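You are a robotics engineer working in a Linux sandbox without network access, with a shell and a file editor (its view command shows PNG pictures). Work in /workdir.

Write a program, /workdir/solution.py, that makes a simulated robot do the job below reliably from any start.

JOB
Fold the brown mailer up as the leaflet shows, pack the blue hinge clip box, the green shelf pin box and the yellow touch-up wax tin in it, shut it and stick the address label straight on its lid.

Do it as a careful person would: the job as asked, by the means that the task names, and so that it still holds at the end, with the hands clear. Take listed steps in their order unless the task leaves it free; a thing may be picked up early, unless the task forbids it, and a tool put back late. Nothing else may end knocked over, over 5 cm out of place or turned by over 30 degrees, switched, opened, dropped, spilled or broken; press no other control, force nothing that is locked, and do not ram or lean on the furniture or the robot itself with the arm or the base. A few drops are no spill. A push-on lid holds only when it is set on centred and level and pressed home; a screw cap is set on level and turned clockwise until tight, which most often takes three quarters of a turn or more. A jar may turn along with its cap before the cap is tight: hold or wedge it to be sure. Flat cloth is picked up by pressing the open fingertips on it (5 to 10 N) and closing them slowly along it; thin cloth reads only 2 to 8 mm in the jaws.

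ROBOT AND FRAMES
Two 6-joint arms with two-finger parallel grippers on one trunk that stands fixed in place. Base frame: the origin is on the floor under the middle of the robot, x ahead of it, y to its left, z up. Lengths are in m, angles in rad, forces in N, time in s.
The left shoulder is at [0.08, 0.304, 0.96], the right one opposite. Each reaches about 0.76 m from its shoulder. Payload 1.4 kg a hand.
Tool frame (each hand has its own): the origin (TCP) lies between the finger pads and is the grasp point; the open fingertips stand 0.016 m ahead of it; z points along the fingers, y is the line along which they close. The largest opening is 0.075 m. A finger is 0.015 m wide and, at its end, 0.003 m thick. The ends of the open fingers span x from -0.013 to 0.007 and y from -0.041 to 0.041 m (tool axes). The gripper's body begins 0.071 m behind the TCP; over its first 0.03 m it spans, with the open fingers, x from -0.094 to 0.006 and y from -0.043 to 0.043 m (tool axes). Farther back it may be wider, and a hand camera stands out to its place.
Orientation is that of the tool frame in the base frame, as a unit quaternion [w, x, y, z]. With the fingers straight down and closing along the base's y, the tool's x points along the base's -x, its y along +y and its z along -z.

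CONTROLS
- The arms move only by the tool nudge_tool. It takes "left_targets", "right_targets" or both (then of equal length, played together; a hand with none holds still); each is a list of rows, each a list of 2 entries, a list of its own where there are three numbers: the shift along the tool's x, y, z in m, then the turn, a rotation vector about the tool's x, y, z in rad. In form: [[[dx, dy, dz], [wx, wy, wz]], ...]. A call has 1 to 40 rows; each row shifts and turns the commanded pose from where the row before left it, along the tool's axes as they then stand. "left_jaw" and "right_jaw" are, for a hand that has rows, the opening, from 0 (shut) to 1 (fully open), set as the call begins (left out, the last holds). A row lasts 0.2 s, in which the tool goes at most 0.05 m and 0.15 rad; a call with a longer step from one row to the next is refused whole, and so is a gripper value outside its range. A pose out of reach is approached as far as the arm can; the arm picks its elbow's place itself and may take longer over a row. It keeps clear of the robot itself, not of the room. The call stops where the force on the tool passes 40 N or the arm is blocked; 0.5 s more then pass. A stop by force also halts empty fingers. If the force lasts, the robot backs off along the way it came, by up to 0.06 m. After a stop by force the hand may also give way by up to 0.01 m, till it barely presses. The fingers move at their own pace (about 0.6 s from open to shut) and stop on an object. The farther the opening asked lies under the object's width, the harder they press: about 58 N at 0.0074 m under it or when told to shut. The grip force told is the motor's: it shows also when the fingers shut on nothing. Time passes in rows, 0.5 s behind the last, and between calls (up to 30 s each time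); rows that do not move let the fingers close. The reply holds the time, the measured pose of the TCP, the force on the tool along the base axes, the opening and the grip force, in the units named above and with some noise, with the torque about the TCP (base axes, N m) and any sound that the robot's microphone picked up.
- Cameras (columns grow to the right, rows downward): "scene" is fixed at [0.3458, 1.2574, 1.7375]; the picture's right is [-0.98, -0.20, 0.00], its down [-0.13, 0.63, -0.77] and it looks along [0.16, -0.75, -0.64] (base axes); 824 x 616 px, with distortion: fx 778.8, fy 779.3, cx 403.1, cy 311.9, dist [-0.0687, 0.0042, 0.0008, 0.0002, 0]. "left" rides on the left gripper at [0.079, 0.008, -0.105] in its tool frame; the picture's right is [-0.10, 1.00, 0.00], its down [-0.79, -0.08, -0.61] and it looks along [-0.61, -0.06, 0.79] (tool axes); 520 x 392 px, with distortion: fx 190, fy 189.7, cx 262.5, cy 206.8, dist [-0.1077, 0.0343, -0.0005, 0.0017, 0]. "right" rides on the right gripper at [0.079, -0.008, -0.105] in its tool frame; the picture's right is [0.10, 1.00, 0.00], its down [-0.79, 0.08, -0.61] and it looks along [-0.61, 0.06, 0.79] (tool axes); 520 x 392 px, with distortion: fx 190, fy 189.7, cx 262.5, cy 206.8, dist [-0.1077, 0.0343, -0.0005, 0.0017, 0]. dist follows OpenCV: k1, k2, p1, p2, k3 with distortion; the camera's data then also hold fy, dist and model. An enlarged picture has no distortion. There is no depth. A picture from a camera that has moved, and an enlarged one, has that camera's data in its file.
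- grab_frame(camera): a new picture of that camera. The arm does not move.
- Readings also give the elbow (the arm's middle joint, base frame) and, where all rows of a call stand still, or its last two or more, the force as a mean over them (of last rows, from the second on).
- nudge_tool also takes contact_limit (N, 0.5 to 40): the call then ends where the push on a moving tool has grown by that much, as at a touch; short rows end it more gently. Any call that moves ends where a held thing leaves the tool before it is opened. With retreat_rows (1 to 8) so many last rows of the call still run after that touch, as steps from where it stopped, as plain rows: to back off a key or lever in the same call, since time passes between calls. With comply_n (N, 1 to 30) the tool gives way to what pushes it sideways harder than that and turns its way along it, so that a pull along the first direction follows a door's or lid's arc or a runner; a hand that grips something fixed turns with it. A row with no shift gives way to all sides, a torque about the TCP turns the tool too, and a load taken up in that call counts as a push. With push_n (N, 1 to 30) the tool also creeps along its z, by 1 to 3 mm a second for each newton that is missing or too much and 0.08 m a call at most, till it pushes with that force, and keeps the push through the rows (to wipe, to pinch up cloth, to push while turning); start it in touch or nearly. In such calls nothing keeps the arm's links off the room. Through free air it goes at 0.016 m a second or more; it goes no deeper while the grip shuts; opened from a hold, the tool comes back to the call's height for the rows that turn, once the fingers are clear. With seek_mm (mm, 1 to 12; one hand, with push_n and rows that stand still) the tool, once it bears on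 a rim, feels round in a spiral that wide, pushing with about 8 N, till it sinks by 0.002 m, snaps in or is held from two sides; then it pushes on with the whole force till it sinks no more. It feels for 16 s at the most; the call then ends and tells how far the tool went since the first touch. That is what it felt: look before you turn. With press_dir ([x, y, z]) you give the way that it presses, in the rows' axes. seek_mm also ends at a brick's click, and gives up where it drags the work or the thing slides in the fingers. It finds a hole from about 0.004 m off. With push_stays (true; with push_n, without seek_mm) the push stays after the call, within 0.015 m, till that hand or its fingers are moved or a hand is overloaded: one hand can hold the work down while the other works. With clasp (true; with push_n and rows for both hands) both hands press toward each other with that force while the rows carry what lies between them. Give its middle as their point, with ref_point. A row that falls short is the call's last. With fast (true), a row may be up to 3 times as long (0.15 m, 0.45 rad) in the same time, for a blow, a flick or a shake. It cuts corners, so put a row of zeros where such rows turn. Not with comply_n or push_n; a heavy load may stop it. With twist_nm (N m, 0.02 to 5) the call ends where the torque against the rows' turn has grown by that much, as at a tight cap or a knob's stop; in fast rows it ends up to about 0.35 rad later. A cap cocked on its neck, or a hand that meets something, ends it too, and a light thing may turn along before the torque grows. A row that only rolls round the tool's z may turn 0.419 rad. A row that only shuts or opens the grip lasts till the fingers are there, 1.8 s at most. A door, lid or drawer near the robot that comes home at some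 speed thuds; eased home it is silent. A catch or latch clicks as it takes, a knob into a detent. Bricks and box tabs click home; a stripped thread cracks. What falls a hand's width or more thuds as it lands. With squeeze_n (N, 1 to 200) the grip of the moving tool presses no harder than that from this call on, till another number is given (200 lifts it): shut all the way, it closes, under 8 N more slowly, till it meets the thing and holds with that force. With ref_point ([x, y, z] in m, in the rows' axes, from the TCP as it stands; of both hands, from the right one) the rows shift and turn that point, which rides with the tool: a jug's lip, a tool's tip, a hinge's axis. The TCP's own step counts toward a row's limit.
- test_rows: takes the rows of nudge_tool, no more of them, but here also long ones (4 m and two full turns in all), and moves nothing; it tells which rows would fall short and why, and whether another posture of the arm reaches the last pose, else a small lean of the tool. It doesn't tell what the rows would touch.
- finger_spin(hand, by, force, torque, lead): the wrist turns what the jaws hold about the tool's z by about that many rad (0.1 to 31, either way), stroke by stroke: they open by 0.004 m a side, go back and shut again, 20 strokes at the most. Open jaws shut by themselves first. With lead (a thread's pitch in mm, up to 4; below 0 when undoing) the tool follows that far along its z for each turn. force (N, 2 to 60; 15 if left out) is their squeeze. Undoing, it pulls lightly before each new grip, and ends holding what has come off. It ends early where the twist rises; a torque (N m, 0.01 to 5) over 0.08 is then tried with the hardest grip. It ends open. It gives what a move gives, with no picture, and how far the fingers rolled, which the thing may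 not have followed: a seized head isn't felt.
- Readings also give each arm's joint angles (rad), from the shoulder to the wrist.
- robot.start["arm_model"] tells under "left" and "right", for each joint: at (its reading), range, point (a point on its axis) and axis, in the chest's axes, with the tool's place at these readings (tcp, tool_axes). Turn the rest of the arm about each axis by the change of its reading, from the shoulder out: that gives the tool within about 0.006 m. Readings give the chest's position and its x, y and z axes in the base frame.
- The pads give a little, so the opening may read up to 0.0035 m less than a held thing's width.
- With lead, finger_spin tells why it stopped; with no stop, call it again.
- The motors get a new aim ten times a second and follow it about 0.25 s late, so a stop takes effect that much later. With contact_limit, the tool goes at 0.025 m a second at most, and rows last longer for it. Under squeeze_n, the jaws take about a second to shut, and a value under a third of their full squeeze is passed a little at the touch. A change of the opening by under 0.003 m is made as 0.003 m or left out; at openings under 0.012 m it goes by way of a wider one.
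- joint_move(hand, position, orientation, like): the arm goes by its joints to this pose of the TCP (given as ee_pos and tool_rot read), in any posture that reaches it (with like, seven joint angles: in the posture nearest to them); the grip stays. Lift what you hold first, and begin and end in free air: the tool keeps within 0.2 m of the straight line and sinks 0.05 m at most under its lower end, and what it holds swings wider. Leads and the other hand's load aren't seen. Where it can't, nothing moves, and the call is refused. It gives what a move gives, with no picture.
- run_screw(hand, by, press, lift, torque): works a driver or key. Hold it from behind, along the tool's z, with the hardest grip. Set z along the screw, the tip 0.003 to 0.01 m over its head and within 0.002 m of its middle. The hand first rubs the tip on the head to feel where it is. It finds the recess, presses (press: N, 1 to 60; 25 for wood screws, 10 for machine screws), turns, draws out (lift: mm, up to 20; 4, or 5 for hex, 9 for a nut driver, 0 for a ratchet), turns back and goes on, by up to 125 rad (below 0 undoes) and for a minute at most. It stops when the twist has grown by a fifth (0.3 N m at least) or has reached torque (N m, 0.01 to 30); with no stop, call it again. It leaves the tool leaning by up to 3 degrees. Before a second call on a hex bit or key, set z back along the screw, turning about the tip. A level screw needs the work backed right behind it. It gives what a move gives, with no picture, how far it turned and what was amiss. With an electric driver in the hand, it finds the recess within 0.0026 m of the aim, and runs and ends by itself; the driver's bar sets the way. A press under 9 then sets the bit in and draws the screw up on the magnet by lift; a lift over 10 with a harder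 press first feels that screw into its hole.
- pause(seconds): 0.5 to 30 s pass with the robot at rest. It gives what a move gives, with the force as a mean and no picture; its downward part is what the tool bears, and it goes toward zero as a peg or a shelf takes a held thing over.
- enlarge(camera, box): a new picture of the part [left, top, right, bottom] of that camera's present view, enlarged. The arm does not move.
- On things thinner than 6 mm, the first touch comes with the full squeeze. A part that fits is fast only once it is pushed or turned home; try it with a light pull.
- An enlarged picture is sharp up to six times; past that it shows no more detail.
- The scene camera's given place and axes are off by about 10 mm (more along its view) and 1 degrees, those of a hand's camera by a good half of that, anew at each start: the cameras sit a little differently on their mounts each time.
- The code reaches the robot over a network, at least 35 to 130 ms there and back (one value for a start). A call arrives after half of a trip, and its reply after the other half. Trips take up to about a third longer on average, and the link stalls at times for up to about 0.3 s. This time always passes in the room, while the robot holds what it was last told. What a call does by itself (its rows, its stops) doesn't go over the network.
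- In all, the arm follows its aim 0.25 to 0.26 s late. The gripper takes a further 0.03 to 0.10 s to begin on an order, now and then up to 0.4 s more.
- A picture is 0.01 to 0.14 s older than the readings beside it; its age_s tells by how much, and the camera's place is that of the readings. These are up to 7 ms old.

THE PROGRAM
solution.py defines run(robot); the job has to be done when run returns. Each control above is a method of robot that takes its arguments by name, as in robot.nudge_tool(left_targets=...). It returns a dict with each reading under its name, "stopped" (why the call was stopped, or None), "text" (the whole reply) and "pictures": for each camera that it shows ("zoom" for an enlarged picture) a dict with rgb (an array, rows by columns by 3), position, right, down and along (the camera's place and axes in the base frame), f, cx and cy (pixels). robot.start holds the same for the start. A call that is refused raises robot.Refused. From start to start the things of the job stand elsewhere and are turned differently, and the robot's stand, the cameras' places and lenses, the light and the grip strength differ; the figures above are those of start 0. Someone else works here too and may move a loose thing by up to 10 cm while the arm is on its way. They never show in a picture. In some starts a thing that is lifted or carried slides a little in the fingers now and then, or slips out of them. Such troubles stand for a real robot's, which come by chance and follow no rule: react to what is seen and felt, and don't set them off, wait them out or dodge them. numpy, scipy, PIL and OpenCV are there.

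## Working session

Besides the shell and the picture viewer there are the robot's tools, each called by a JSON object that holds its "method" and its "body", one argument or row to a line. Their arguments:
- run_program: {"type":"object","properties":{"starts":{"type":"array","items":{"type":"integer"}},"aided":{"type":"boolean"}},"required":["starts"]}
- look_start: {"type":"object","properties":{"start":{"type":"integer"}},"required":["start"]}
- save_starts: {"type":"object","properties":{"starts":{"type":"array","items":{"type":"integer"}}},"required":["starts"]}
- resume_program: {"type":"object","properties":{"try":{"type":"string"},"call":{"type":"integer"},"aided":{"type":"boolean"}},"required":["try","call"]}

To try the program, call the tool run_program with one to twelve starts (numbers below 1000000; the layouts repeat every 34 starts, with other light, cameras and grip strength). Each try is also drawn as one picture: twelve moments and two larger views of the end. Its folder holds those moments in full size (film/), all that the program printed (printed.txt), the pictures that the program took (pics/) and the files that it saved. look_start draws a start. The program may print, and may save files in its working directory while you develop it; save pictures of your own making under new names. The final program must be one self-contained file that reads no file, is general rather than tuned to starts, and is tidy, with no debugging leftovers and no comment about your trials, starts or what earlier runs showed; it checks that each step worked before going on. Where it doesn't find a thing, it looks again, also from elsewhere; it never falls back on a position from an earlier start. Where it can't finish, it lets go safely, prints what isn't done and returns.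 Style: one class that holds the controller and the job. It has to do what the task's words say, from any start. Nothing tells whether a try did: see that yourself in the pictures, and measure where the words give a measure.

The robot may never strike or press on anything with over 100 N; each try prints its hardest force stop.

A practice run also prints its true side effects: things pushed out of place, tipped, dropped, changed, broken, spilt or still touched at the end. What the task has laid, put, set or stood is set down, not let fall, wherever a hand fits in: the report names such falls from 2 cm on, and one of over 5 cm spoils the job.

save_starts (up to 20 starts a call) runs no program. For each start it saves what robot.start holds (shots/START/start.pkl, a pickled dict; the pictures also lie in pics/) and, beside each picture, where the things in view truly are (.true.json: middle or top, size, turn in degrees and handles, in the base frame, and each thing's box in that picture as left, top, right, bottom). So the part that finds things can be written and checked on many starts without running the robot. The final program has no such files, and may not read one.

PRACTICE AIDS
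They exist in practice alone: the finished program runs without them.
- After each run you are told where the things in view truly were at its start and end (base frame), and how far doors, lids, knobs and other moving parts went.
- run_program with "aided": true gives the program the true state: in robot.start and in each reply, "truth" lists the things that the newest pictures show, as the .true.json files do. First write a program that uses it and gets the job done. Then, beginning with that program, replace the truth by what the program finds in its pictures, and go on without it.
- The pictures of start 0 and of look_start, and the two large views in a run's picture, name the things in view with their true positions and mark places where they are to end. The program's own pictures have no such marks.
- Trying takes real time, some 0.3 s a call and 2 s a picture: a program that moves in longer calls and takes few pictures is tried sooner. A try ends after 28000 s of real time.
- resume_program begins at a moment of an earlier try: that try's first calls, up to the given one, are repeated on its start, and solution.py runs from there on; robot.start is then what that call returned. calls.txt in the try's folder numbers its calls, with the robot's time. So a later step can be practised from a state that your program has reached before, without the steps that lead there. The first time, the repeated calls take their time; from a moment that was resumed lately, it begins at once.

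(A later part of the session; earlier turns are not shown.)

{"method": "run_program", "body": {
  "starts": [126,127,128,129,130,131,132,133,134,135,153,156]
}}

```text
start 126: the program ran to its end; ended at 1225 s after 651 calls; force stops 1, the hardest at 40 N; side effects: none; picture: runs/100_start126/film.png
truly, at the start (base frame, m): brown mailer middle [0.443, 0.005, 0.741], turned -82.0 degrees; blue hinge clip box middle [0.383, 0.284, 0.749], turned -169.0 degrees; brown mailer inside top [0.447, 0.006, 0.743], turned -82.0 degrees; green shelf pin box middle [0.466, 0.402, 0.748], turned -51.0 degrees; yellow touch-up wax tin middle [0.595, 0.241, 0.748], turned -149.0 degrees; address label middle [0.505, -0.356, 0.815], turned -82.0 degrees; brown mailer front wall middle [0.359, -0.007, 0.741], turned to 0.0 degrees (shut 90.0, open 0.0); brown mailer right front ear middle [0.377, -0.125, 0.741], turned to -0.0 degrees (shut 90.0, open 0.0); brown mailer left front ear middle [0.343, 0.111, 0.741], turned to -0.0 degrees (shut 90.0, open 0.0); brown mailer right outer wall middle [0.461, -0.122, 0.741], turned to -0.0 degrees (shut 90.0, open 0.0); brown mailer right wall top middle [0.465, -0.154, 0.741], turned to 0.0 degrees (shut 90.0, open 0.0); brown mailer right inner wall middle [0.47, -0.186, 0.741], turned to 0.0 degrees (shut 90.0, open 0.0); brown mailer left outer wall middle [0.425, 0.132, 0.741], turned to -0.0 degrees (shut 90.0, open 0.0); brown mailer back wall middle [0.527, 0.017, 0.741], turned to -0.0 degrees (shut 90.0, open 0.0); brown mailer left wall top middle [0.42, 0.164, 0.741], turned to 0.0 degrees (shut 90.0, open 0.0); brown mailer right back ear middle [0.542, -0.101, 0.741], turned to 0.0 degrees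 (shut 90.0, open 0.0)
truly, at the end (base frame, m): address label middle [0.456, -0.027, 0.8], turned -87.0 degrees; brown mailer right wall top middle [0.464, -0.107, 0.801], turned to 78.8 degrees (shut 90.0, open 0.0); brown mailer left wall top middle [0.455, 0.083, 0.801], turned to 81.9 degrees (shut 90.0, open 0.0); brown mailer right outer wall middle [0.464, -0.111, 0.771], turned to 89.6 degrees (shut 90.0, open 0.0); brown mailer right inner wall middle [0.463, -0.103, 0.773], turned to 100.4 degrees (shut 90.0, open 0.0); brown mailer left outer wall middle [0.454, 0.086, 0.771], turned to 89.6 degrees (shut 90.0, open 0.0); brown mailer left inner wall middle [0.455, 0.079, 0.772], turned to 97.3 degrees (shut 90.0, open 0.0); brown mailer left lid wing middle [0.456, 0.074, 0.777], turned to 92.2 degrees (shut 90.0, open 0.0); label feeder middle [0.547, -0.35, 0.777], turned -82.0 degrees; brown mailer lid middle [0.459, -0.012, 0.798], turned to 91.2 degrees (shut 90.0, open 0.0); brown mailer front wall middle [0.403, -0.015, 0.771], turned to 89.2 degrees (shut 90.0, open 0.0); brown mailer back wall middle [0.514, -0.01, 0.771], turned to 91.3 degrees (shut 90.0, open 0.0); leaflet middle [0.81, 0.316, 0.873], turned -72.0 degrees
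truly, parts that move: brown mailer front wall turns from 90 (shut) to 0 (open) degrees: 0 at the start, 0 to 145.2 on the way, 89.2 at the end; brown mailer right front ear turns from 90 (shut) to 0 (open) degrees: -0 at the start, -24.7 to 165.4 on the way, 89.5 at the end; brown mailer left front ear turns from 90 (shut) to 0 (open) degrees: -0 at the start, -25.1 to 172 on the way, 89.5 at the end; brown mailer right outer wall turns from 90 (shut) to 0 (open) degrees: -0 at the start, -0 to 92.4 on the way, 89.6 at the end; brown mailer right wall top turns from 90 (shut) to 0 (open) degrees: 0 at the start, 0 to 80.5 on the way, 78.8 at the end; brown mailer right inner wall turns from 90 (shut) to 0 (open) degrees: 0 at the start, 0 to 112.7 on the way, 100.4 at the end; brown mailer left outer wall turns from 90 (shut) to 0 (open) degrees: -0 at the start, -0 to 90.4 on the way, 89.6 at the end; brown mailer back wall turns from 90 (shut) to 0 (open) degrees: -0 at the start, -0 to 146.8 on the way, 91.3 at the end
The mailer is folded, packed, shut and labelled.

start 127: the program ran to its end; ended at 1164 s after 657 calls; force stops 0; side effects: none; picture: runs/100_start127/film.png
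truly, at the start (base frame, m): brown mailer middle [0.411, 0.0, 0.741], turned -70.0 degrees; blue hinge clip box middle [0.379, 0.345, 0.749], turned -170.0 degrees; brown mailer inside top [0.415, 0.001, 0.743], turned -70.0 degrees; green shelf pin box middle [0.616, 0.361, 0.748], turned 20.0 degrees; yellow touch-up wax tin middle [0.503, 0.251, 0.748], turned -27.0 degrees; address label middle [0.526, -0.27, 0.815], turned -99.0 degrees; brown mailer front wall middle [0.331, -0.029, 0.741], turned to 0.0 degrees (shut 90.0, open 0.0); brown mailer right front ear middle [0.373, -0.141, 0.741], turned to -0.0 degrees (shut 90.0, open 0.0); brown mailer left front ear middle [0.292, 0.084, 0.741], turned to -0.0 degrees (shut 90.0, open 0.0); brown mailer right outer wall middle [0.454, -0.121, 0.741], turned to -0.0 degrees (shut 90.0, open 0.0); brown mailer right wall top middle [0.466, -0.152, 0.741], turned to 0.0 degrees (shut 90.0, open 0.0); brown mailer left outer wall middle [0.368, 0.12, 0.741], turned to -0.0 degrees (shut 90.0, open 0.0); brown mailer right inner wall middle [0.476, -0.182, 0.741], turned to 0.0 degrees (shut 90.0, open 0.0); brown mailer left wall top middle [0.357, 0.151, 0.741], turned to 0.0 degrees (shut 90.0, open 0.0); brown mailer back wall middle [0.491, 0.028, 0.741], turned to -0.0 degrees (shut 90.0, open 0.0); brown mailer right back ear middle [0.53, -0.085, 0.741], turned to 0.0 degrees (shut 90.0, open 0.0)
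truly, at the end (base frame, m): address label middle [0.446, -0.038, 0.8], turned -90.0 degrees; brown mailer right wall top middle [0.449, -0.109, 0.801], turned to 87.4 degrees (shut 90.0, open 0.0); brown mailer left wall top middle [0.446, 0.081, 0.801], turned to 81.6 degrees (shut 90.0, open 0.0); brown mailer right outer wall middle [0.449, -0.113, 0.771], turned to 89.5 degrees (shut 90.0, open 0.0); brown mailer left outer wall middle [0.446, 0.084, 0.771], turned to 89.6 degrees (shut 90.0, open 0.0); brown mailer right inner wall middle [0.448, -0.106, 0.772], turned to 91.9 degrees (shut 90.0, open 0.0); brown mailer right lid wing middle [0.449, -0.1, 0.777], turned to 94.5 degrees (shut 90.0, open 0.0); brown mailer left inner wall middle [0.446, 0.077, 0.773], turned to 97.6 degrees (shut 90.0, open 0.0); brown mailer left lid wing middle [0.447, 0.072, 0.777], turned to 92.3 degrees (shut 90.0, open 0.0); label feeder middle [0.568, -0.277, 0.777], turned -99.0 degrees; brown mailer lid middle [0.447, -0.014, 0.798], turned to 91.2 degrees (shut 90.0, open 0.0); brown mailer front wall middle [0.391, -0.015, 0.771], turned to 89.2 degrees (shut 90.0, open 0.0); leaflet middle [0.819, 0.307, 0.873], turned -102.0 degrees
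truly, parts that move: brown mailer front wall turns from 90 (shut) to 0 (open) degrees: 0 at the start, 0 to 145.5 on the way, 89.2 at the end; brown mailer right front ear turns from 90 (shut) to 0 (open) degrees: -0 at the start, -25.7 to 168 on the way, 89.5 at the end; brown mailer left front ear turns from 90 (shut) to 0 (open) degrees: -0 at the start, -26 to 165 on the way, 89.5 at the end; brown mailer right outer wall turns from 90 (shut) to 0 (open) degrees: -0 at the start, -0 to 93.1 on the way, 89.5 at the end; brown mailer right wall top turns from 90 (shut) to 0 (open) degrees: 0 at the start, 0 to 88.8 on the way, 87.4 at the end; brown mailer left outer wall turns from 90 (shut) to 0 (open) degrees: -0 at the start, -0 to 90.4 on the way, 89.6 at the end; brown mailer right inner wall turns from 90 (shut) to 0 (open) degrees: 0 at the start, -0.1 to 120 on the way, 91.9 at the end; brown mailer left wall top turns from 90 (shut) to 0 (open) degrees: 0 at the start, 0 to 93.6 on the way, 81.6 at the end
The mailer is folded, packed, shut and labelled.

start 128: the program ran to its end; ended at 1034 s after 573 calls; force stops 0; side effects: none; picture: runs/100_start128/film.png
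truly, at the start (base frame, m): brown mailer middle [0.457, 0.189, 0.741], turned -105.0 degrees; blue hinge clip box middle [0.485, 0.461, 0.749], turned 78.0 degrees; brown mailer inside top [0.461, 0.188, 0.743], turned -105.0 degrees; green shelf pin box middle [0.631, 0.352, 0.748], turned -111.0 degrees; yellow touch-up wax tin middle [0.574, 0.478, 0.748], turned 36.0 degrees; address label middle [0.634, -0.223, 0.815], turned -94.0 degrees; brown mailer right front ear middle [0.346, 0.095, 0.741], turned to -0.0 degrees (shut 90.0, open 0.0); brown mailer left front ear middle [0.406, 0.326, 0.741], turned to -0.0 degrees (shut 90.0, open 0.0); brown mailer right inner wall middle [0.409, 0.002, 0.741], turned to 0.0 degrees (shut 90.0, open 0.0); brown mailer right wall top middle [0.417, 0.034, 0.741], turned to 0.0 degrees (shut 90.0, open 0.0); brown mailer right outer wall middle [0.425, 0.065, 0.741], turned to -0.0 degrees (shut 90.0, open 0.0); brown mailer front wall middle [0.375, 0.211, 0.741], turned to 0.0 degrees (shut 90.0, open 0.0); brown mailer left wall top middle [0.498, 0.345, 0.741], turned to 0.0 degrees (shut 90.0, open 0.0); brown mailer left outer wall middle [0.49, 0.313, 0.741], turned to -0.0 degrees (shut 90.0, open 0.0); brown mailer left inner wall middle [0.506, 0.376, 0.741], turned to 0.0 degrees (shut 90.0, open 0.0); brown mailer right back ear middle [0.508, 0.053, 0.741], turned to 0.0 degrees (shut 90.0, open 0.0)
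truly, at the end (base frame, m): address label middle [0.44, -0.022, 0.8], turned -86.0 degrees; brown mailer right wall top middle [0.449, -0.096, 0.801], turned to 78.2 degrees (shut 90.0, open 0.0); brown mailer left wall top middle [0.435, 0.094, 0.801], turned to 81.5 degrees (shut 90.0, open 0.0); brown mailer right outer wall middle [0.449, -0.1, 0.771], turned to 89.6 degrees (shut 90.0, open 0.0); brown mailer left outer wall middle [0.435, 0.097, 0.771], turned to 89.6 degrees (shut 90.0, open 0.0); brown mailer right inner wall middle [0.449, -0.092, 0.773], turned to 100.9 degrees (shut 90.0, open 0.0); brown mailer left lid wing middle [0.437, 0.085, 0.777], turned to 90.6 degrees (shut 90.0, open 0.0); brown mailer left inner wall middle [0.436, 0.09, 0.773], turned to 97.7 degrees (shut 90.0, open 0.0); brown mailer lid middle [0.443, -0.001, 0.798], turned to 91.2 degrees (shut 90.0, open 0.0); brown mailer front wall middle [0.387, -0.005, 0.771], turned to 89.2 degrees (shut 90.0, open 0.0); brown mailer tuck flap middle [0.39, -0.005, 0.77], turned to 88.3 degrees (shut 90.0, open 0.0); label feeder middle [0.677, -0.226, 0.777], turned -94.0 degrees
truly, parts that move: brown mailer right front ear turns from 90 (shut) to 0 (open) degrees: -0 at the start, -27.9 to 159.8 on the way, 89.5 at the end; brown mailer left front ear turns from 90 (shut) to 0 (open) degrees: -0 at the start, -27.9 to 159.8 on the way, 89.5 at the end; brown mailer right inner wall turns from 90 (shut) to 0 (open) degrees: 0 at the start, 0 to 111.5 on the way, 100.9 at the end; brown mailer right wall top turns from 90 (shut) to 0 (open) degrees: 0 at the start, 0 to 80.2 on the way, 78.2 at the end; brown mailer right outer wall turns from 90 (shut) to 0 (open) degrees: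 -0 at the start, -0 to 92.2 on the way, 89.6 at the end; brown mailer front wall turns from 90 (shut) to 0 (open) degrees: 0 at the start, 0 to 146.8 on the way, 89.2 at the end; brown mailer left wall top turns from 90 (shut) to 0 (open) degrees: 0 at the start, 0 to 91.9 on the way, 81.5 at the end; brown mailer left outer wall turns from 90 (shut) to 0 (open) degrees: -0 at the start, -0 to 90.5 on the way, 89.6 at the end
The mailer is folded, packed, shut and labelled.

start 129: the program ran to its end; ended at 1179 s after 667 calls; force stops 0; side effects: none; picture: runs/100_start129/film.png
truly, at the start (base frame, m): brown mailer middle [0.376, -0.008, 0.741], turned -115.0 degrees; blue hinge clip box middle [0.255, 0.378, 0.749], turned -150.0 degrees; brown mailer inside top [0.38, -0.01, 0.743], turned -115.0 degrees; green shelf pin box middle [0.409, 0.402, 0.748], turned 162.0 degrees; yellow touch-up wax tin middle [0.297, 0.261, 0.748], turned -42.0 degrees; address label middle [0.412, -0.392, 0.815], turned -55.0 degrees; brown mailer front wall middle [0.3, 0.028, 0.741], turned to 0.0 degrees (shut 90.0, open 0.0); brown mailer right front ear middle [0.25, -0.081, 0.741], turned to -0.0 degrees (shut 90.0, open 0.0); brown mailer left front ear middle [0.351, 0.136, 0.741], turned to -0.0 degrees (shut 90.0, open 0.0); brown mailer right outer wall middle [0.323, -0.124, 0.741], turned to -0.0 degrees (shut 90.0, open 0.0); brown mailer right wall top middle [0.309, -0.154, 0.741], turned to 0.0 degrees (shut 90.0, open 0.0); brown mailer left wall top middle [0.444, 0.138, 0.741], turned to 0.0 degrees (shut 90.0, open 0.0); brown mailer left inner wall middle [0.457, 0.167, 0.741], turned to 0.0 degrees (shut 90.0, open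 0.0); brown mailer left outer wall middle [0.43, 0.108, 0.741], turned to -0.0 degrees (shut 90.0, open 0.0); brown mailer right inner wall middle [0.295, -0.183, 0.741], turned to 0.0 degrees (shut 90.0, open 0.0); brown mailer right back ear middle [0.402, -0.151, 0.741], turned to 0.0 degrees (shut 90.0, open 0.0)
truly, at the end (base frame, m): address label middle [0.457, -0.02, 0.8], turned -69.0 degrees; brown mailer right wall top middle [0.483, -0.095, 0.801], turned to 78.1 degrees (shut 90.0, open 0.0); brown mailer left wall top middle [0.416, 0.083, 0.801], turned to 80.8 degrees (shut 90.0, open 0.0); brown mailer right outer wall middle [0.484, -0.098, 0.771], turned to 89.7 degrees (shut 90.0, open 0.0); brown mailer right inner wall middle [0.481, -0.092, 0.773], turned to 101.0 degrees (shut 90.0, open 0.0); brown mailer left outer wall middle [0.415, 0.086, 0.771], turned to 89.6 degrees (shut 90.0, open 0.0); brown mailer left inner wall middle [0.417, 0.079, 0.773], turned to 98.4 degrees (shut 90.0, open 0.0); brown mailer left lid wing middle [0.42, 0.074, 0.777], turned to 95.0 degrees (shut 90.0, open 0.0); label feeder middle [0.447, -0.367, 0.777], turned -55.0 degrees; brown mailer lid middle [0.45, -0.006, 0.798], turned to 91.2 degrees (shut 90.0, open 0.0); brown mailer front wall middle [0.397, -0.026, 0.771], turned to 89.2 degrees (shut 90.0, open 0.0); brown mailer back wall middle [0.501, 0.013, 0.771], turned to 91.2 degrees (shut 90.0, open 0.0); leaflet middle [0.64, 0.34, 0.873], turned -81.0 degrees
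truly, parts that move: brown mailer front wall turns from 90 (shut) to 0 (open) degrees: 0 at the start, 0 to 148 on the way, 89.2 at the end; brown mailer right front ear turns from 90 (shut) to 0 (open) degrees: -0 at the start, -32.9 to 170.4 on the way, 89.5 at the end; brown mailer left front ear turns from 90 (shut) to 0 (open) degrees: -0 at the start, -33.5 to 158.8 on the way, 89.5 at the end; brown mailer right outer wall turns from 90 (shut) to 0 (open) degrees: -0 at the start, -0 to 90.9 on the way, 89.7 at the end; brown mailer right wall top turns from 90 (shut) to 0 (open) degrees: 0 at the start, -1.6 to 80.4 on the way, 78.1 at the end; brown mailer left wall top turns from 90 (shut) to 0 (open) degrees: 0 at the start, 0 to 93.3 on the way, 80.8 at the end; brown mailer left inner wall turns from 90 (shut) to 0 (open) degrees: 0 at the start, 0 to 110.1 on the way, 98.4 at the end; brown mailer left outer wall turns from 90 (shut) to 0 (open) degrees: -0 at the start, -0 to 90.4 on the way, 89.6 at the end
The mailer is folded, packed, shut and labelled.

start 130: the program ran to its end; ended at 1075 s after 610 calls; force stops 0; side effects: none; picture: runs/100_start130/film.png
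truly, at the start (base frame, m): brown mailer middle [0.401, -0.054, 0.741], turned -101.0 degrees; blue hinge clip box middle [0.355, 0.276, 0.749], turned 5.0 degrees; brown mailer inside top [0.405, -0.055, 0.743], turned -101.0 degrees; green shelf pin box middle [0.547, 0.373, 0.748], turned -63.0 degrees; yellow touch-up wax tin middle [0.52, 0.214, 0.748], turned 33.0 degrees; address label middle [0.403, -0.402, 0.815], turned -64.0 degrees; brown mailer right front ear middle [0.296, -0.155, 0.741], turned to -0.0 degrees (shut 90.0, open 0.0); brown mailer front wall middle [0.318, -0.038, 0.741], turned to 0.0 degrees (shut 90.0, open 0.0); brown mailer right outer wall middle [0.377, -0.18, 0.741], turned to -0.0 degrees (shut 90.0, open 0.0); brown mailer right wall top middle [0.37, -0.212, 0.741], turned to 0.0 degrees (shut 90.0, open 0.0); brown mailer right inner wall middle [0.364, -0.244, 0.741], turned to 0.0 degrees (shut 90.0, open 0.0); brown mailer right back ear middle [0.46, -0.187, 0.741], turned to 0.0 degrees (shut 90.0, open 0.0); brown mailer left inner wall middle [0.438, 0.135, 0.741], turned to 0.0 degrees (shut 90.0, open 0.0); brown mailer left front ear middle [0.342, 0.079, 0.741], turned to -0.0 degrees (shut 90.0, open 0.0); brown mailer back wall middle [0.485, -0.071, 0.741], turned to -0.0 degrees (shut 90.0, open 0.0); brown mailer left wall top middle [0.432, 0.104, 0.741], turned to 0.0 degrees (shut 90.0, open 0.0)
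truly, at the end (base frame, m): address label middle [0.452, -0.034, 0.8], turned -74.0 degrees; brown mailer right wall top middle [0.471, -0.109, 0.801], turned to 86.0 degrees (shut 90.0, open 0.0); brown mailer left wall top middle [0.419, 0.074, 0.801], turned to 80.9 degrees (shut 90.0, open 0.0); brown mailer right outer wall middle [0.472, -0.113, 0.771], turned to 89.5 degrees (shut 90.0, open 0.0); brown mailer right inner wall middle [0.47, -0.106, 0.772], turned to 93.3 degrees (shut 90.0, open 0.0); brown mailer right lid wing middle [0.469, -0.1, 0.777], turned to 93.9 degrees (shut 90.0, open 0.0); brown mailer left outer wall middle [0.418, 0.077, 0.771], turned to 89.6 degrees (shut 90.0, open 0.0); brown mailer left inner wall middle [0.42, 0.07, 0.773], turned to 98.3 degrees (shut 90.0, open 0.0); label feeder middle [0.442, -0.384, 0.777], turned -64.0 degrees; brown mailer lid middle [0.445, -0.018, 0.798], turned to 91.2 degrees (shut 90.0, open 0.0); brown mailer front wall middle [0.391, -0.033, 0.771], turned to 89.2 degrees (shut 90.0, open 0.0)
truly, parts that move: brown mailer right front ear turns from 90 (shut) to 0 (open) degrees: -0 at the start, -32.5 to 156.3 on the way, 89.5 at the end; brown mailer front wall turns from 90 (shut) to 0 (open) degrees: 0 at the start, 0 to 147.9 on the way, 89.2 at the end; brown mailer right outer wall turns from 90 (shut) to 0 (open) degrees: -0 at the start, -0 to 91.9 on the way, 89.5 at the end; brown mailer right wall top turns from 90 (shut) to 0 (open) degrees: 0 at the start, 0 to 88.2 on the way, 86 at the end; brown mailer right inner wall turns from 90 (shut) to 0 (open) degrees: 0 at the start, 0 to 110.4 on the way, 93.3 at the end; brown mailer right back ear turns from 90 (shut) to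 0 (open) degrees: 0 at the start, -14.6 to 155.2 on the way, 89.5 at the end; brown mailer left inner wall turns from 90 (shut) to 0 (open) degrees: 0 at the start, 0 to 110.2 on the way, 98.3 at the end; brown mailer left front ear turns from 90 (shut) to 0 (open) degrees: -0 at the start, -32.9 to 161.6 on the way, 89.5 at the end
The mailer is folded, packed, shut and labelled.

start 131: the program ran to its end; ended at 1256 s after 690 calls; force stops 0; side effects: none; picture: runs/100_start131/film.png
truly, at the start (base frame, m): brown mailer middle [0.465, 0.016, 0.741], turned -99.0 degrees; blue hinge clip box middle [0.428, 0.357, 0.749], turned -170.0 degrees; brown mailer inside top [0.469, 0.015, 0.743], turned -99.0 degrees; green shelf pin box middle [0.651, 0.292, 0.748], turned 142.0 degrees; yellow touch-up wax tin middle [0.533, 0.382, 0.748], turned 103.0 degrees; address label middle [0.515, -0.344, 0.815], turned -60.0 degrees; brown mailer right front ear middle [0.365, -0.09, 0.741], turned to -0.0 degrees (shut 90.0, open 0.0); brown mailer front wall middle [0.381, 0.029, 0.741], turned to 0.0 degrees (shut 90.0, open 0.0); brown mailer right outer wall middle [0.446, -0.11, 0.741], turned to -0.0 degrees (shut 90.0, open 0.0); brown mailer right wall top middle [0.441, -0.143, 0.741], turned to 0.0 degrees (shut 90.0, open 0.0); brown mailer right inner wall middle [0.436, -0.175, 0.741], turned to 0.0 degrees (shut 90.0, open 0.0); brown mailer left front ear middle [0.4, 0.147, 0.741], turned to -0.0 degrees (shut 90.0, open 0.0); brown mailer right back ear middle [0.53, -0.114, 0.741], turned to 0.0 degrees (shut 90.0, open 0.0); brown mailer back wall middle [0.549, 0.003, 0.741], turned to -0.0 degrees (shut 90.0,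 open 0.0); brown mailer left outer wall middle [0.484, 0.143, 0.741], turned to -0.0 degrees (shut 90.0, open 0.0); brown mailer left wall top middle [0.489, 0.175, 0.741], turned to 0.0 degrees (shut 90.0, open 0.0)
truly, at the end (base frame, m): address label middle [0.464, -0.031, 0.8], turned -73.0 degrees; brown mailer right wall top middle [0.489, -0.105, 0.801], turned to 87.6 degrees (shut 90.0, open 0.0); brown mailer left wall top middle [0.43, 0.076, 0.801], turned to 80.5 degrees (shut 90.0, open 0.0); label feeder middle [0.552, -0.322, 0.777], turned -60.0 degrees; brown mailer right outer wall middle [0.49, -0.109, 0.771], turned to 89.5 degrees (shut 90.0, open 0.0); brown mailer right inner wall middle [0.488, -0.102, 0.772], turned to 91.7 degrees (shut 90.0, open 0.0); brown mailer right lid wing middle [0.487, -0.095, 0.777], turned to 95.1 degrees (shut 90.0, open 0.0); brown mailer left outer wall middle [0.429, 0.079, 0.771], turned to 89.6 degrees (shut 90.0, open 0.0); brown mailer left inner wall middle [0.431, 0.072, 0.773], turned to 98.7 degrees (shut 90.0, open 0.0); brown mailer lid middle [0.46, -0.015, 0.798], turned to 91.4 degrees (shut 90.0, open 0.0); brown mailer front wall middle [0.407, -0.032, 0.771], turned to 89.3 degrees (shut 90.0, open 0.0); brown mailer back wall middle [0.512, 0.002, 0.771], turned to 91.1 degrees (shut 90.0, open 0.0)
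truly, parts that move: brown mailer right front ear turns from 90 (shut) to 0 (open) degrees: -0 at the start, -26.1 to 168.9 on the way, 89.5 at the end; brown mailer front wall turns from 90 (shut) to 0 (open) degrees: 0 at the start, 0 to 145.7 on the way, 89.3 at the end; brown mailer right outer wall turns from 90 (shut) to 0 (open) degrees: -0 at the start, -0 to 90.7 on the way, 89.5 at the end; brown mailer right wall top turns from 90 (shut) to 0 (open) degrees: 0 at the start, 0 to 89.8 on the way, 87.6 at the end; brown mailer right inner wall turns from 90 (shut) to 0 (open) degrees: 0 at the start, -0.1 to 110.5 on the way, 91.7 at the end; brown mailer left front ear turns from 90 (shut) to 0 (open) degrees: -0 at the start, -26.8 to 161.3 on the way, 89.5 at the end; brown mailer right back ear turns from 90 (shut) to 0 (open) degrees: 0 at the start, -13.4 to 172 on the way, 89.5 at the end; brown mailer back wall turns from 90 (shut) to 0 (open) degrees: -0 at the start, -0 to 146.9 on the way, 91.1 at the end
The mailer is folded, packed, shut and labelled.

start 132: the program ran to its end; ended at 1019 s after 585 calls; force stops 0; side effects: none; picture: runs/100_start132/film.png
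truly, at the start (base frame, m): brown mailer middle [0.384, 0.005, 0.741], turned -91.0 degrees; blue hinge clip box middle [0.622, 0.304, 0.749], turned -120.0 degrees; brown mailer inside top [0.388, 0.005, 0.743], turned -91.0 degrees; green shelf pin box middle [0.424, 0.417, 0.748], turned -22.0 degrees; yellow touch-up wax tin middle [0.523, 0.319, 0.748], turned -141.0 degrees; address label middle [0.372, -0.323, 0.815], turned -106.0 degrees; label feeder middle [0.414, -0.335, 0.777], turned -106.0 degrees; brown mailer right inner wall middle [0.38, -0.188, 0.741], turned to 0.0 degrees (shut 90.0, open 0.0); brown mailer right wall top middle [0.381, -0.156, 0.741], turned to 0.0 degrees (shut 90.0, open 0.0); brown mailer right front ear middle [0.298, -0.113, 0.741], turned to -0.0 degrees (shut 90.0, open 0.0); brown mailer right outer wall middle [0.381, -0.123, 0.741], turned to -0.0 degrees (shut 90.0, open 0.0); brown mailer right back ear middle [0.465, -0.116, 0.741], turned to 0.0 degrees (shut 90.0, open 0.0); brown mailer left inner wall middle [0.387, 0.198, 0.741], turned to 0.0 degrees (shut 90.0, open 0.0); brown mailer left wall top middle [0.386, 0.166, 0.741], turned to 0.0 degrees (shut 90.0, open 0.0); brown mailer right lid wing middle [0.551, -0.107, 0.741], turned to 0.0 degrees (shut 90.0, open 0.0)
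truly, at the end (base frame, m): address label middle [0.425, -0.042, 0.8], turned -91.0 degrees; brown mailer right wall top middle [0.431, -0.112, 0.801], turned to 78.9 degrees (shut 90.0, open 0.0); brown mailer left wall top middle [0.43, 0.078, 0.801], turned to 79.1 degrees (shut 90.0, open 0.0); label feeder middle [0.414, -0.335, 0.777], turned -106.0 degrees; brown mailer right outer wall middle [0.431, -0.115, 0.771], turned to 89.6 degrees (shut 90.0, open 0.0); brown mailer left outer wall middle [0.43, 0.082, 0.771], turned to 89.6 degrees (shut 90.0, open 0.0); brown mailer right inner wall middle [0.431, -0.108, 0.773], turned to 100.3 degrees (shut 90.0, open 0.0); brown mailer left inner wall middle [0.43, 0.074, 0.773], turned to 100.1 degrees (shut 90.0, open 0.0); brown mailer left lid wing middle [0.431, 0.069, 0.777], turned to 92.0 degrees (shut 90.0, open 0.0); brown mailer lid middle [0.431, -0.017, 0.798], turned to 91.3 degrees (shut 90.0, open 0.0); brown mailer front wall middle [0.375, -0.017, 0.771], turned to 89.2 degrees (shut 90.0, open 0.0); leaflet middle [0.826, 0.327, 0.873], turned -83.0 degrees
truly, parts that move: brown mailer right inner wall turns from 90 (shut) to 0 (open) degrees: 0 at the start, 0 to 111.3 on the way, 100.3 at the end; brown mailer right wall top turns from 90 (shut) to 0 (open) degrees: 0 at the start, 0 to 86.8 on the way, 78.9 at the end; brown mailer right front ear turns from 90 (shut) to 0 (open) degrees: -0 at the start, -28.3 to 160.1 on the way, 89.5 at the end; brown mailer right outer wall turns from 90 (shut) to 0 (open) degrees: -0 at the start, -0 to 90.7 on the way, 89.6 at the end; brown mailer right back ear turns from 90 (shut) to 0 (open) degrees: 0 at the start, -14.5 to 172 on the way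, 89.5 at the end; brown mailer left inner wall turns from 90 (shut) to 0 (open) degrees: 0 at the start, 0 to 128.5 on the way, 100.1 at the end; brown mailer left wall top turns from 90 (shut) to 0 (open) degrees: 0 at the start, 0 to 80.4 on the way, 79.1 at the end; brown mailer right lid wing turns from 90 (shut) to 0 (open) degrees: 0 at the start, -1.3 to 163.3 on the way, 96.4 at the end
The mailer is folded, packed, shut and labelled.

start 133: the program ran to its end; ended at 1169 s after 635 calls; force stops 0; side effects: none; picture: runs/100_start133/film.png
truly, at the start (base frame, m): brown mailer middle [0.483, 0.141, 0.741], turned -88.0 degrees; blue hinge clip box middle [0.429, 0.468, 0.749], turned 103.0 degrees; brown mailer inside top [0.487, 0.141, 0.743], turned -88.0 degrees; green shelf pin box middle [0.543, 0.506, 0.748], turned -175.0 degrees; yellow touch-up wax tin middle [0.662, 0.352, 0.748], turned 97.0 degrees; address label middle [0.485, -0.26, 0.815], turned -56.0 degrees; brown mailer right front ear middle [0.404, 0.018, 0.741], turned to -0.0 degrees (shut 90.0, open 0.0); brown mailer front wall middle [0.398, 0.137, 0.741], turned to 0.0 degrees (shut 90.0, open 0.0); brown mailer right wall top middle [0.489, -0.02, 0.741], turned to 0.0 degrees (shut 90.0, open 0.0); brown mailer right inner wall middle [0.49, -0.052, 0.741], turned to 0.0 degrees (shut 90.0, open 0.0); brown mailer right outer wall middle [0.488, 0.013, 0.741], turned to -0.0 degrees (shut 90.0, open 0.0); label feeder middle [0.521, -0.236, 0.777], turned -56.0 degrees; brown mailer right back ear middle [0.571, 0.024, 0.741], turned to 0.0 degrees (shut 90.0, open 0.0); brown mailer left front ear middle [0.395, 0.257, 0.741], turned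 to -0.0 degrees (shut 90.0, open 0.0); brown mailer back wall middle [0.568, 0.144, 0.741], turned to -0.0 degrees (shut 90.0, open 0.0); brown mailer left outer wall middle [0.478, 0.268, 0.741], turned to -0.0 degrees (shut 90.0, open 0.0)
truly, at the end (base frame, m): address label middle [0.474, -0.005, 0.8], turned -74.0 degrees; label feeder middle [0.521, -0.236, 0.777], turned -56.0 degrees; brown mailer right wall top middle [0.486, -0.077, 0.801], turned to 87.5 degrees (shut 90.0, open 0.0); brown mailer left wall top middle [0.43, 0.105, 0.801], turned to 80.7 degrees (shut 90.0, open 0.0); brown mailer right outer wall middle [0.487, -0.08, 0.771], turned to 89.5 degrees (shut 90.0, open 0.0); brown mailer right inner wall middle [0.485, -0.073, 0.772], turned to 91.8 degrees (shut 90.0, open 0.0); brown mailer right lid wing middle [0.484, -0.067, 0.777], turned to 95.3 degrees (shut 90.0, open 0.0); brown mailer left outer wall middle [0.429, 0.108, 0.771], turned to 89.6 degrees (shut 90.0, open 0.0); brown mailer left inner wall middle [0.431, 0.102, 0.773], turned to 98.5 degrees (shut 90.0, open 0.0); brown mailer left lid wing middle [0.433, 0.096, 0.777], turned to 93.3 degrees (shut 90.0, open 0.0); brown mailer lid middle [0.458, 0.014, 0.798], turned to 91.2 degrees (shut 90.0, open 0.0); brown mailer front wall middle [0.404, -0.002, 0.771], turned to 89.2 degrees (shut 90.0, open 0.0); brown mailer back wall middle [0.51, 0.031, 0.771], turned to 91.2 degrees (shut 90.0, open 0.0)
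truly, parts that move: brown mailer right front ear turns from 90 (shut) to 0 (open) degrees: -0 at the start, -27.9 to 162.9 on the way, 89.5 at the end; brown mailer front wall turns from 90 (shut) to 0 (open) degrees: 0 at the start, 0 to 146.7 on the way, 89.2 at the end; brown mailer right wall top turns from 90 (shut) to 0 (open) degrees: 0 at the start, 0 to 88.9 on the way, 87.5 at the end; brown mailer right inner wall turns from 90 (shut) to 0 (open) degrees: 0 at the start, -0.1 to 119.9 on the way, 91.8 at the end; brown mailer right outer wall turns from 90 (shut) to 0 (open) degrees: -0 at the start, -0 to 90.6 on the way, 89.5 at the end; brown mailer right back ear turns from 90 (shut) to 0 (open) degrees: 0 at the start, -13.5 to 154.4 on the way, 89.5 at the end; brown mailer left front ear turns from 90 (shut) to 0 (open) degrees: -0 at the start, -27.9 to 158 on the way, 89.5 at the end; brown mailer back wall turns from 90 (shut) to 0 (open) degrees: -0 at the start, -0 to 146.8 on the way, 91.2 at the end
The mailer is folded, packed, shut and labelled.

start 134: the program ran to its end; ended at 1083 s after 594 calls; force stops 0; side effects: none; picture: runs/100_start134/film.png
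truly, at the start (base frame, m): brown mailer middle [0.418, -0.009, 0.741], turned -96.0 degrees; blue hinge clip box middle [0.505, 0.387, 0.749], turned 174.0 degrees; brown mailer inside top [0.422, -0.01, 0.743], turned -96.0 degrees; green shelf pin box middle [0.487, 0.286, 0.748], turned 15.0 degrees; yellow touch-up wax tin middle [0.572, 0.26, 0.748], turned -102.0 degrees; address label middle [0.525, -0.321, 0.815], turned -111.0 degrees; brown mailer right front ear middle [0.323, -0.12, 0.741], turned to -0.0 degrees (shut 90.0, open 0.0); brown mailer right outer wall middle [0.406, -0.137, 0.741], turned to -0.0 degrees (shut 90.0, open 0.0); brown mailer front wall middle [0.334, -0.001, 0.741], turned to 0.0 degrees (shut 90.0, open 0.0); brown mailer right wall top middle [0.403, -0.17, 0.741], turned to 0.0 degrees (shut 90.0, open 0.0); brown mailer right inner wall middle [0.399, -0.202, 0.741], turned to 0.0 degrees (shut 90.0, open 0.0); brown mailer right back ear middle [0.49, -0.137, 0.741], turned to 0.0 degrees (shut 90.0, open 0.0); brown mailer back wall middle [0.503, -0.018, 0.741], turned to -0.0 degrees (shut 90.0, open 0.0); brown mailer left front ear middle [0.347, 0.118, 0.741], turned to -0.0 degrees (shut 90.0, open 0.0); brown mailer left outer wall middle [0.431, 0.118, 0.741], turned to -0.0 degrees (shut 90.0, open 0.0); brown mailer right lid wing middle [0.576, -0.134, 0.741], turned to 0.0 degrees (shut 90.0, open 0.0)
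truly, at the end (base frame, m): address label middle [0.447, -0.022, 0.8], turned -89.0 degrees; brown mailer right wall top middle [0.451, -0.105, 0.801], turned to 81.2 degrees (shut 90.0, open 0.0); brown mailer left wall top middle [0.447, 0.085, 0.801], turned to 80.4 degrees (shut 90.0, open 0.0); brown mailer right outer wall middle [0.451, -0.109, 0.771], turned to 89.6 degrees (shut 90.0, open 0.0); brown mailer right inner wall middle [0.451, -0.102, 0.773], turned to 98.0 degrees (shut 90.0, open 0.0); brown mailer right lid wing middle [0.452, -0.097, 0.777], turned to 91.6 degrees (shut 90.0, open 0.0); brown mailer left outer wall middle [0.447, 0.088, 0.771], turned to 89.6 degrees (shut 90.0, open 0.0); brown mailer left lid wing middle [0.448, 0.077, 0.777], turned to 89.1 degrees (shut 90.0, open 0.0); brown mailer left inner wall middle [0.447, 0.081, 0.773], turned to 98.8 degrees (shut 90.0, open 0.0); label feeder middle [0.565, -0.336, 0.777], turned -111.0 degrees; brown mailer lid middle [0.449, -0.01, 0.798], turned to 91.3 degrees (shut 90.0, open 0.0); brown mailer front wall middle [0.393, -0.011, 0.771], turned to 89.3 degrees (shut 90.0, open 0.0); leaflet middle [0.817, 0.316, 0.873], turned -90.0 degrees
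truly, parts that move: brown mailer right front ear turns from 90 (shut) to 0 (open) degrees: -0 at the start, -38.7 to 172 on the way, 89.5 at the end; brown mailer right outer wall turns from 90 (shut) to 0 (open) degrees: -0 at the start, -0 to 90.8 on the way, 89.6 at the end; brown mailer front wall turns from 90 (shut) to 0 (open) degrees: 0 at the start, 0 to 149.3 on the way, 89.3 at the end; brown mailer right wall top turns from 90 (shut) to 0 (open) degrees: 0 at the start, 0 to 88.8 on the way, 81.2 at the end; brown mailer right inner wall turns from 90 (shut) to 0 (open) degrees: 0 at the start, -0.1 to 99.1 on the way, 98 at the end; brown mailer right back ear turns from 90 (shut) to 0 (open) degrees: 0 at the start, -13.5 to 172 on the way, 89.5 at the end; brown mailer back wall turns from 90 (shut) to 0 (open) degrees: -0 at the start, -0 to 146.8 on the way, 91.1 at the end; brown mailer left front ear turns from 90 (shut) to 0 (open) degrees: -0 at the start, -38.7 to 163.8 on the way, 89.5 at the end
The mailer is folded, packed, shut and labelled.

start 135: the program ran to its end; ended at 1202 s after 628 calls; force stops 0; side effects: none; picture: runs/100_start135/film.png
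truly, at the start (base frame, m): brown mailer middle [0.408, 0.162, 0.741], turned -57.0 degrees; blue hinge clip box middle [0.425, 0.444, 0.749], turned -67.0 degrees; brown mailer inside top [0.412, 0.164, 0.743], turned -57.0 degrees; green shelf pin box middle [0.371, 0.539, 0.748], turned -11.0 degrees; yellow touch-up wax tin middle [0.525, 0.496, 0.748], turned 133.0 degrees; address label middle [0.473, -0.174, 0.815], turned -63.0 degrees; brown mailer front wall middle [0.337, 0.116, 0.741], turned to 0.0 degrees (shut 90.0, open 0.0); brown mailer right front ear middle [0.403, 0.016, 0.741], turned to -0.0 degrees (shut 90.0, open 0.0); brown mailer left front ear middle [0.273, 0.217, 0.741], turned to -0.0 degrees (shut 90.0, open 0.0); brown mailer right outer wall middle [0.478, 0.055, 0.741], turned to -0.0 degrees (shut 90.0, open 0.0); brown mailer right wall top middle [0.496, 0.027, 0.741], turned to 0.0 degrees (shut 90.0, open 0.0); brown mailer right inner wall middle [0.514, 0.0, 0.741], turned to 0.0 degrees (shut 90.0, open 0.0); brown mailer left outer wall middle [0.339, 0.269, 0.741], turned to -0.0 degrees (shut 90.0, open 0.0); label feeder middle [0.512, -0.154, 0.777], turned -63.0 degrees; brown mailer back wall middle [0.48, 0.208, 0.741], turned to -0.0 degrees (shut 90.0, open 0.0); brown mailer left wall top middle [0.321, 0.297, 0.741], turned to 0.0 degrees (shut 90.0, open 0.0)
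truly, at the end (base frame, m): address label middle [0.454, 0.078, 0.8], turned -86.0 degrees; label feeder middle [0.512, -0.154, 0.777], turned -63.0 degrees; brown mailer left wall top middle [0.44, 0.197, 0.801], turned to 80.1 degrees (shut 90.0, open 0.0); brown mailer right wall top middle [0.455, 0.007, 0.801], turned to 78.4 degrees (shut 90.0, open 0.0); brown mailer left outer wall middle [0.44, 0.201, 0.771], turned to 89.6 degrees (shut 90.0, open 0.0); brown mailer left inner wall middle [0.441, 0.194, 0.773], turned to 99.1 degrees (shut 90.0, open 0.0); brown mailer right outer wall middle [0.455, 0.004, 0.771], turned to 89.6 degrees (shut 90.0, open 0.0); brown mailer right inner wall middle [0.455, 0.011, 0.773], turned to 100.8 degrees (shut 90.0, open 0.0); brown mailer lid middle [0.448, 0.102, 0.798], turned to 91.3 degrees (shut 90.0, open 0.0); brown mailer front wall middle [0.392, 0.098, 0.771], turned to 89.3 degrees (shut 90.0, open 0.0); leaflet middle [0.791, 0.467, 0.873], turned -82.0 degrees
truly, parts that move: brown mailer front wall turns from 90 (shut) to 0 (open) degrees: 0 at the start, 0 to 145.7 on the way, 89.3 at the end; brown mailer right front ear turns from 90 (shut) to 0 (open) degrees: -0 at the start, -26.2 to 161.1 on the way, 89.5 at the end; brown mailer left front ear turns from 90 (shut) to 0 (open) degrees: -0 at the start, -26.6 to 166.3 on the way, 89.5 at the end; brown mailer right outer wall turns from 90 (shut) to 0 (open) degrees: -0 at the start, -0 to 91.4 on the way, 89.6 at the end; brown mailer right wall top turns from 90 (shut) to 0 (open) degrees: 0 at the start, 0 to 83 on the way, 78.4 at the end; brown mailer right inner wall turns from 90 (shut) to 0 (open) degrees: 0 at the start, -9.1 to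 111.3 on the way, 100.8 at the end; brown mailer left outer wall turns from 90 (shut) to 0 (open) degrees: -0 at the start, -0 to 90.6 on the way, 89.6 at the end; brown mailer back wall turns from 90 (shut) to 0 (open) degrees: -0 at the start, -0 to 146.6 on the way, 91.1 at the end
The mailer is folded, packed, shut and labelled.

start 153: the program ran to its end; ended at 1172 s after 673 calls; force stops 0; side effects: none; picture: runs/100_start153/film.png
truly, at the start (base frame, m): brown mailer middle [0.371, 0.103, 0.741], turned -131.0 degrees; blue hinge clip box middle [0.251, 0.304, 0.749], turned -79.0 degrees; brown mailer inside top [0.374, 0.1, 0.743], turned -131.0 degrees; green shelf pin box middle [0.292, 0.486, 0.748], turned 118.0 degrees; yellow touch-up wax tin middle [0.494, 0.362, 0.748], turned -60.0 degrees; address label middle [0.33, -0.253, 0.815], turned -93.0 degrees; label feeder middle [0.373, -0.255, 0.777], turned -93.0 degrees; brown mailer left front ear middle [0.385, 0.248, 0.741], turned to -0.0 degrees (shut 90.0, open 0.0); brown mailer front wall middle [0.307, 0.158, 0.741], turned to 0.0 degrees (shut 90.0, open 0.0); brown mailer left outer wall middle [0.454, 0.2, 0.741], turned to -0.0 degrees (shut 90.0, open 0.0); brown mailer left wall top middle [0.476, 0.225, 0.741], turned to 0.0 degrees (shut 90.0, open 0.0); brown mailer left inner wall middle [0.497, 0.249, 0.741], turned to 0.0 degrees (shut 90.0, open 0.0); brown mailer right front ear middle [0.23, 0.067, 0.741], turned to -0.0 degrees (shut 90.0, open 0.0); brown mailer right lid wing middle [0.428, -0.09, 0.741], turned to 0.0 degrees (shut 90.0, open 0.0); brown mailer left back ear middle [0.512, 0.139, 0.741], turned to 0.0 degrees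 (shut 90.0, open 0.0); brown mailer right back ear middle [0.356, -0.042, 0.741], turned to 0.0 degrees (shut 90.0, open 0.0)
truly, at the end (base frame, m): address label middle [0.448, -0.025, 0.8], turned -86.0 degrees; label feeder middle [0.373, -0.255, 0.777], turned -93.0 degrees; brown mailer left wall top middle [0.442, 0.092, 0.801], turned to 81.3 degrees (shut 90.0, open 0.0); brown mailer right wall top middle [0.454, -0.099, 0.801], turned to 78.4 degrees (shut 90.0, open 0.0); brown mailer left outer wall middle [0.442, 0.095, 0.771], turned to 89.6 degrees (shut 90.0, open 0.0); brown mailer right outer wall middle [0.454, -0.102, 0.771], turned to 89.6 degrees (shut 90.0, open 0.0); brown mailer left inner wall middle [0.442, 0.088, 0.773], turned to 97.9 degrees (shut 90.0, open 0.0); brown mailer right inner wall middle [0.453, -0.095, 0.773], turned to 100.8 degrees (shut 90.0, open 0.0); brown mailer lid middle [0.448, -0.003, 0.798], turned to 91.3 degrees (shut 90.0, open 0.0); brown mailer front wall middle [0.392, -0.007, 0.771], turned to 89.2 degrees (shut 90.0, open 0.0); leaflet middle [0.705, 0.388, 0.873], turned -103.0 degrees
truly, parts that move: brown mailer left front ear turns from 90 (shut) to 0 (open) degrees: -0 at the start, -26.6 to 172 on the way, 89.5 at the end; brown mailer front wall turns from 90 (shut) to 0 (open) degrees: 0 at the start, 0 to 145.7 on the way, 89.2 at the end; brown mailer left outer wall turns from 90 (shut) to 0 (open) degrees: -0 at the start, -0 to 90.4 on the way, 89.6 at the end; brown mailer left wall top turns from 90 (shut) to 0 (open) degrees: 0 at the start, 0 to 93.6 on the way, 81.3 at the end; brown mailer left inner wall turns from 90 (shut) to 0 (open) degrees: 0 at the start, 0 to 108.2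 on the way, 97.9 at the end; brown mailer right front ear turns from 90 (shut) to 0 (open) degrees: -0 at the start, -26.3 to 162.6 on the way, 89.5 at the end; brown mailer right lid wing turns from 90 (shut) to 0 (open) degrees: 0 at the start, -0.8 to 161.8 on the way, 93.3 at the end; brown mailer left back ear turns from 90 (shut) to 0 (open) degrees: 0 at the start, -27.9 to 156.8 on the way, 89.5 at the end
The mailer is folded, packed, shut and labelled.

start 156: the program ran to its end; ended at 1208 s after 679 calls; force stops 1, the hardest at 40 N; side effects: none; picture: runs/100_start156/film.png
truly, at the start (base frame, m): brown mailer middle [0.338, 0.079, 0.741], turned -58.0 degrees; blue hinge clip box middle [0.392, 0.402, 0.749], turned -162.0 degrees; brown mailer inside top [0.342, 0.081, 0.743], turned -58.0 degrees; green shelf pin box middle [0.237, 0.407, 0.748], turned 133.0 degrees; yellow touch-up wax tin middle [0.532, 0.401, 0.748], turned 16.0 degrees; address label middle [0.481, -0.259, 0.815], turned -71.0 degrees; brown mailer front wall middle [0.267, 0.034, 0.741], turned to 0.0 degrees (shut 90.0, open 0.0); brown mailer right front ear middle [0.331, -0.067, 0.741], turned to -0.0 degrees (shut 90.0, open 0.0); brown mailer left inner wall middle [0.235, 0.242, 0.741], turned to 0.0 degrees (shut 90.0, open 0.0); brown mailer right outer wall middle [0.407, -0.029, 0.741], turned to -0.0 degrees (shut 90.0, open 0.0); brown mailer left back ear middle [0.345, 0.224, 0.741], turned to 0.0 degrees (shut 90.0, open 0.0); brown mailer left wall top middle [0.252, 0.215, 0.741], turned to 0.0 degrees (shut 90.0, open 0.0); brown mailer right wall top middle [0.424, -0.057, 0.741], turned to 0.0 degrees (shut 90.0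, open 0.0); brown mailer left outer wall middle [0.27, 0.187, 0.741], turned to -0.0 degrees (shut 90.0, open 0.0); brown mailer left lid wing middle [0.423, 0.261, 0.741], turned to 0.0 degrees (shut 90.0, open 0.0); brown mailer left front ear middle [0.204, 0.135, 0.741], turned to -0.0 degrees (shut 90.0, open 0.0)
truly, at the end (base frame, m): address label middle [0.461, -0.006, 0.8], turned -89.0 degrees; label feeder middle [0.522, -0.245, 0.777], turned -71.0 degrees; brown mailer left wall top middle [0.454, 0.105, 0.801], turned to 80.7 degrees (shut 90.0, open 0.0); brown mailer right wall top middle [0.458, -0.086, 0.801], turned to 86.4 degrees (shut 90.0, open 0.0); brown mailer right outer wall middle [0.458, -0.089, 0.771], turned to 89.5 degrees (shut 90.0, open 0.0); brown mailer left outer wall middle [0.454, 0.108, 0.771], turned to 89.6 degrees (shut 90.0, open 0.0); brown mailer left inner wall middle [0.454, 0.101, 0.773], turned to 98.5 degrees (shut 90.0, open 0.0); brown mailer right inner wall middle [0.458, -0.082, 0.772], turned to 92.9 degrees (shut 90.0, open 0.0); brown mailer right lid wing middle [0.459, -0.075, 0.777], turned to 95.6 degrees (shut 90.0, open 0.0); brown mailer left lid wing middle [0.455, 0.094, 0.777], turned to 95.6 degrees (shut 90.0, open 0.0); brown mailer lid middle [0.457, 0.01, 0.798], turned to 91.3 degrees (shut 90.0, open 0.0); brown mailer front wall middle [0.4, 0.009, 0.771], turned to 89.3 degrees (shut 90.0, open 0.0); leaflet middle [0.711, 0.429, 0.873], turned -92.0 degrees
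truly, parts that move: brown mailer front wall turns from 90 (shut) to 0 (open) degrees: 0 at the start, 0 to 147.9 on the way, 89.3 at the end; brown mailer right front ear turns from 90 (shut) to 0 (open) degrees: -0 at the start, -32.3 to 172 on the way, 89.5 at the end; brown mailer left inner wall turns from 90 (shut) to 0 (open) degrees: 0 at the start, -0.1 to 110.7 on the way, 98.5 at the end; brown mailer right outer wall turns from 90 (shut) to 0 (open) degrees: -0 at the start, -0 to 90.8 on the way, 89.5 at the end; brown mailer left back ear turns from 90 (shut) to 0 (open) degrees: 0 at the start, -27.9 to 172 on the way, 89.5 at the end; brown mailer left wall top turns from 90 (shut) to 0 (open) degrees: 0 at the start, 0 to 92.5 on the way, 80.7 at the end; brown mailer right wall top turns from 90 (shut) to 0 (open) degrees: 0 at the start, 0 to 88.7 on the way, 86.4 at the end; brown mailer left outer wall turns from 90 (shut) to 0 (open) degrees: -0 at the start, -0 to 90.4 on the way, 89.6 at the end
The mailer is folded, packed, shut and labelled.
```

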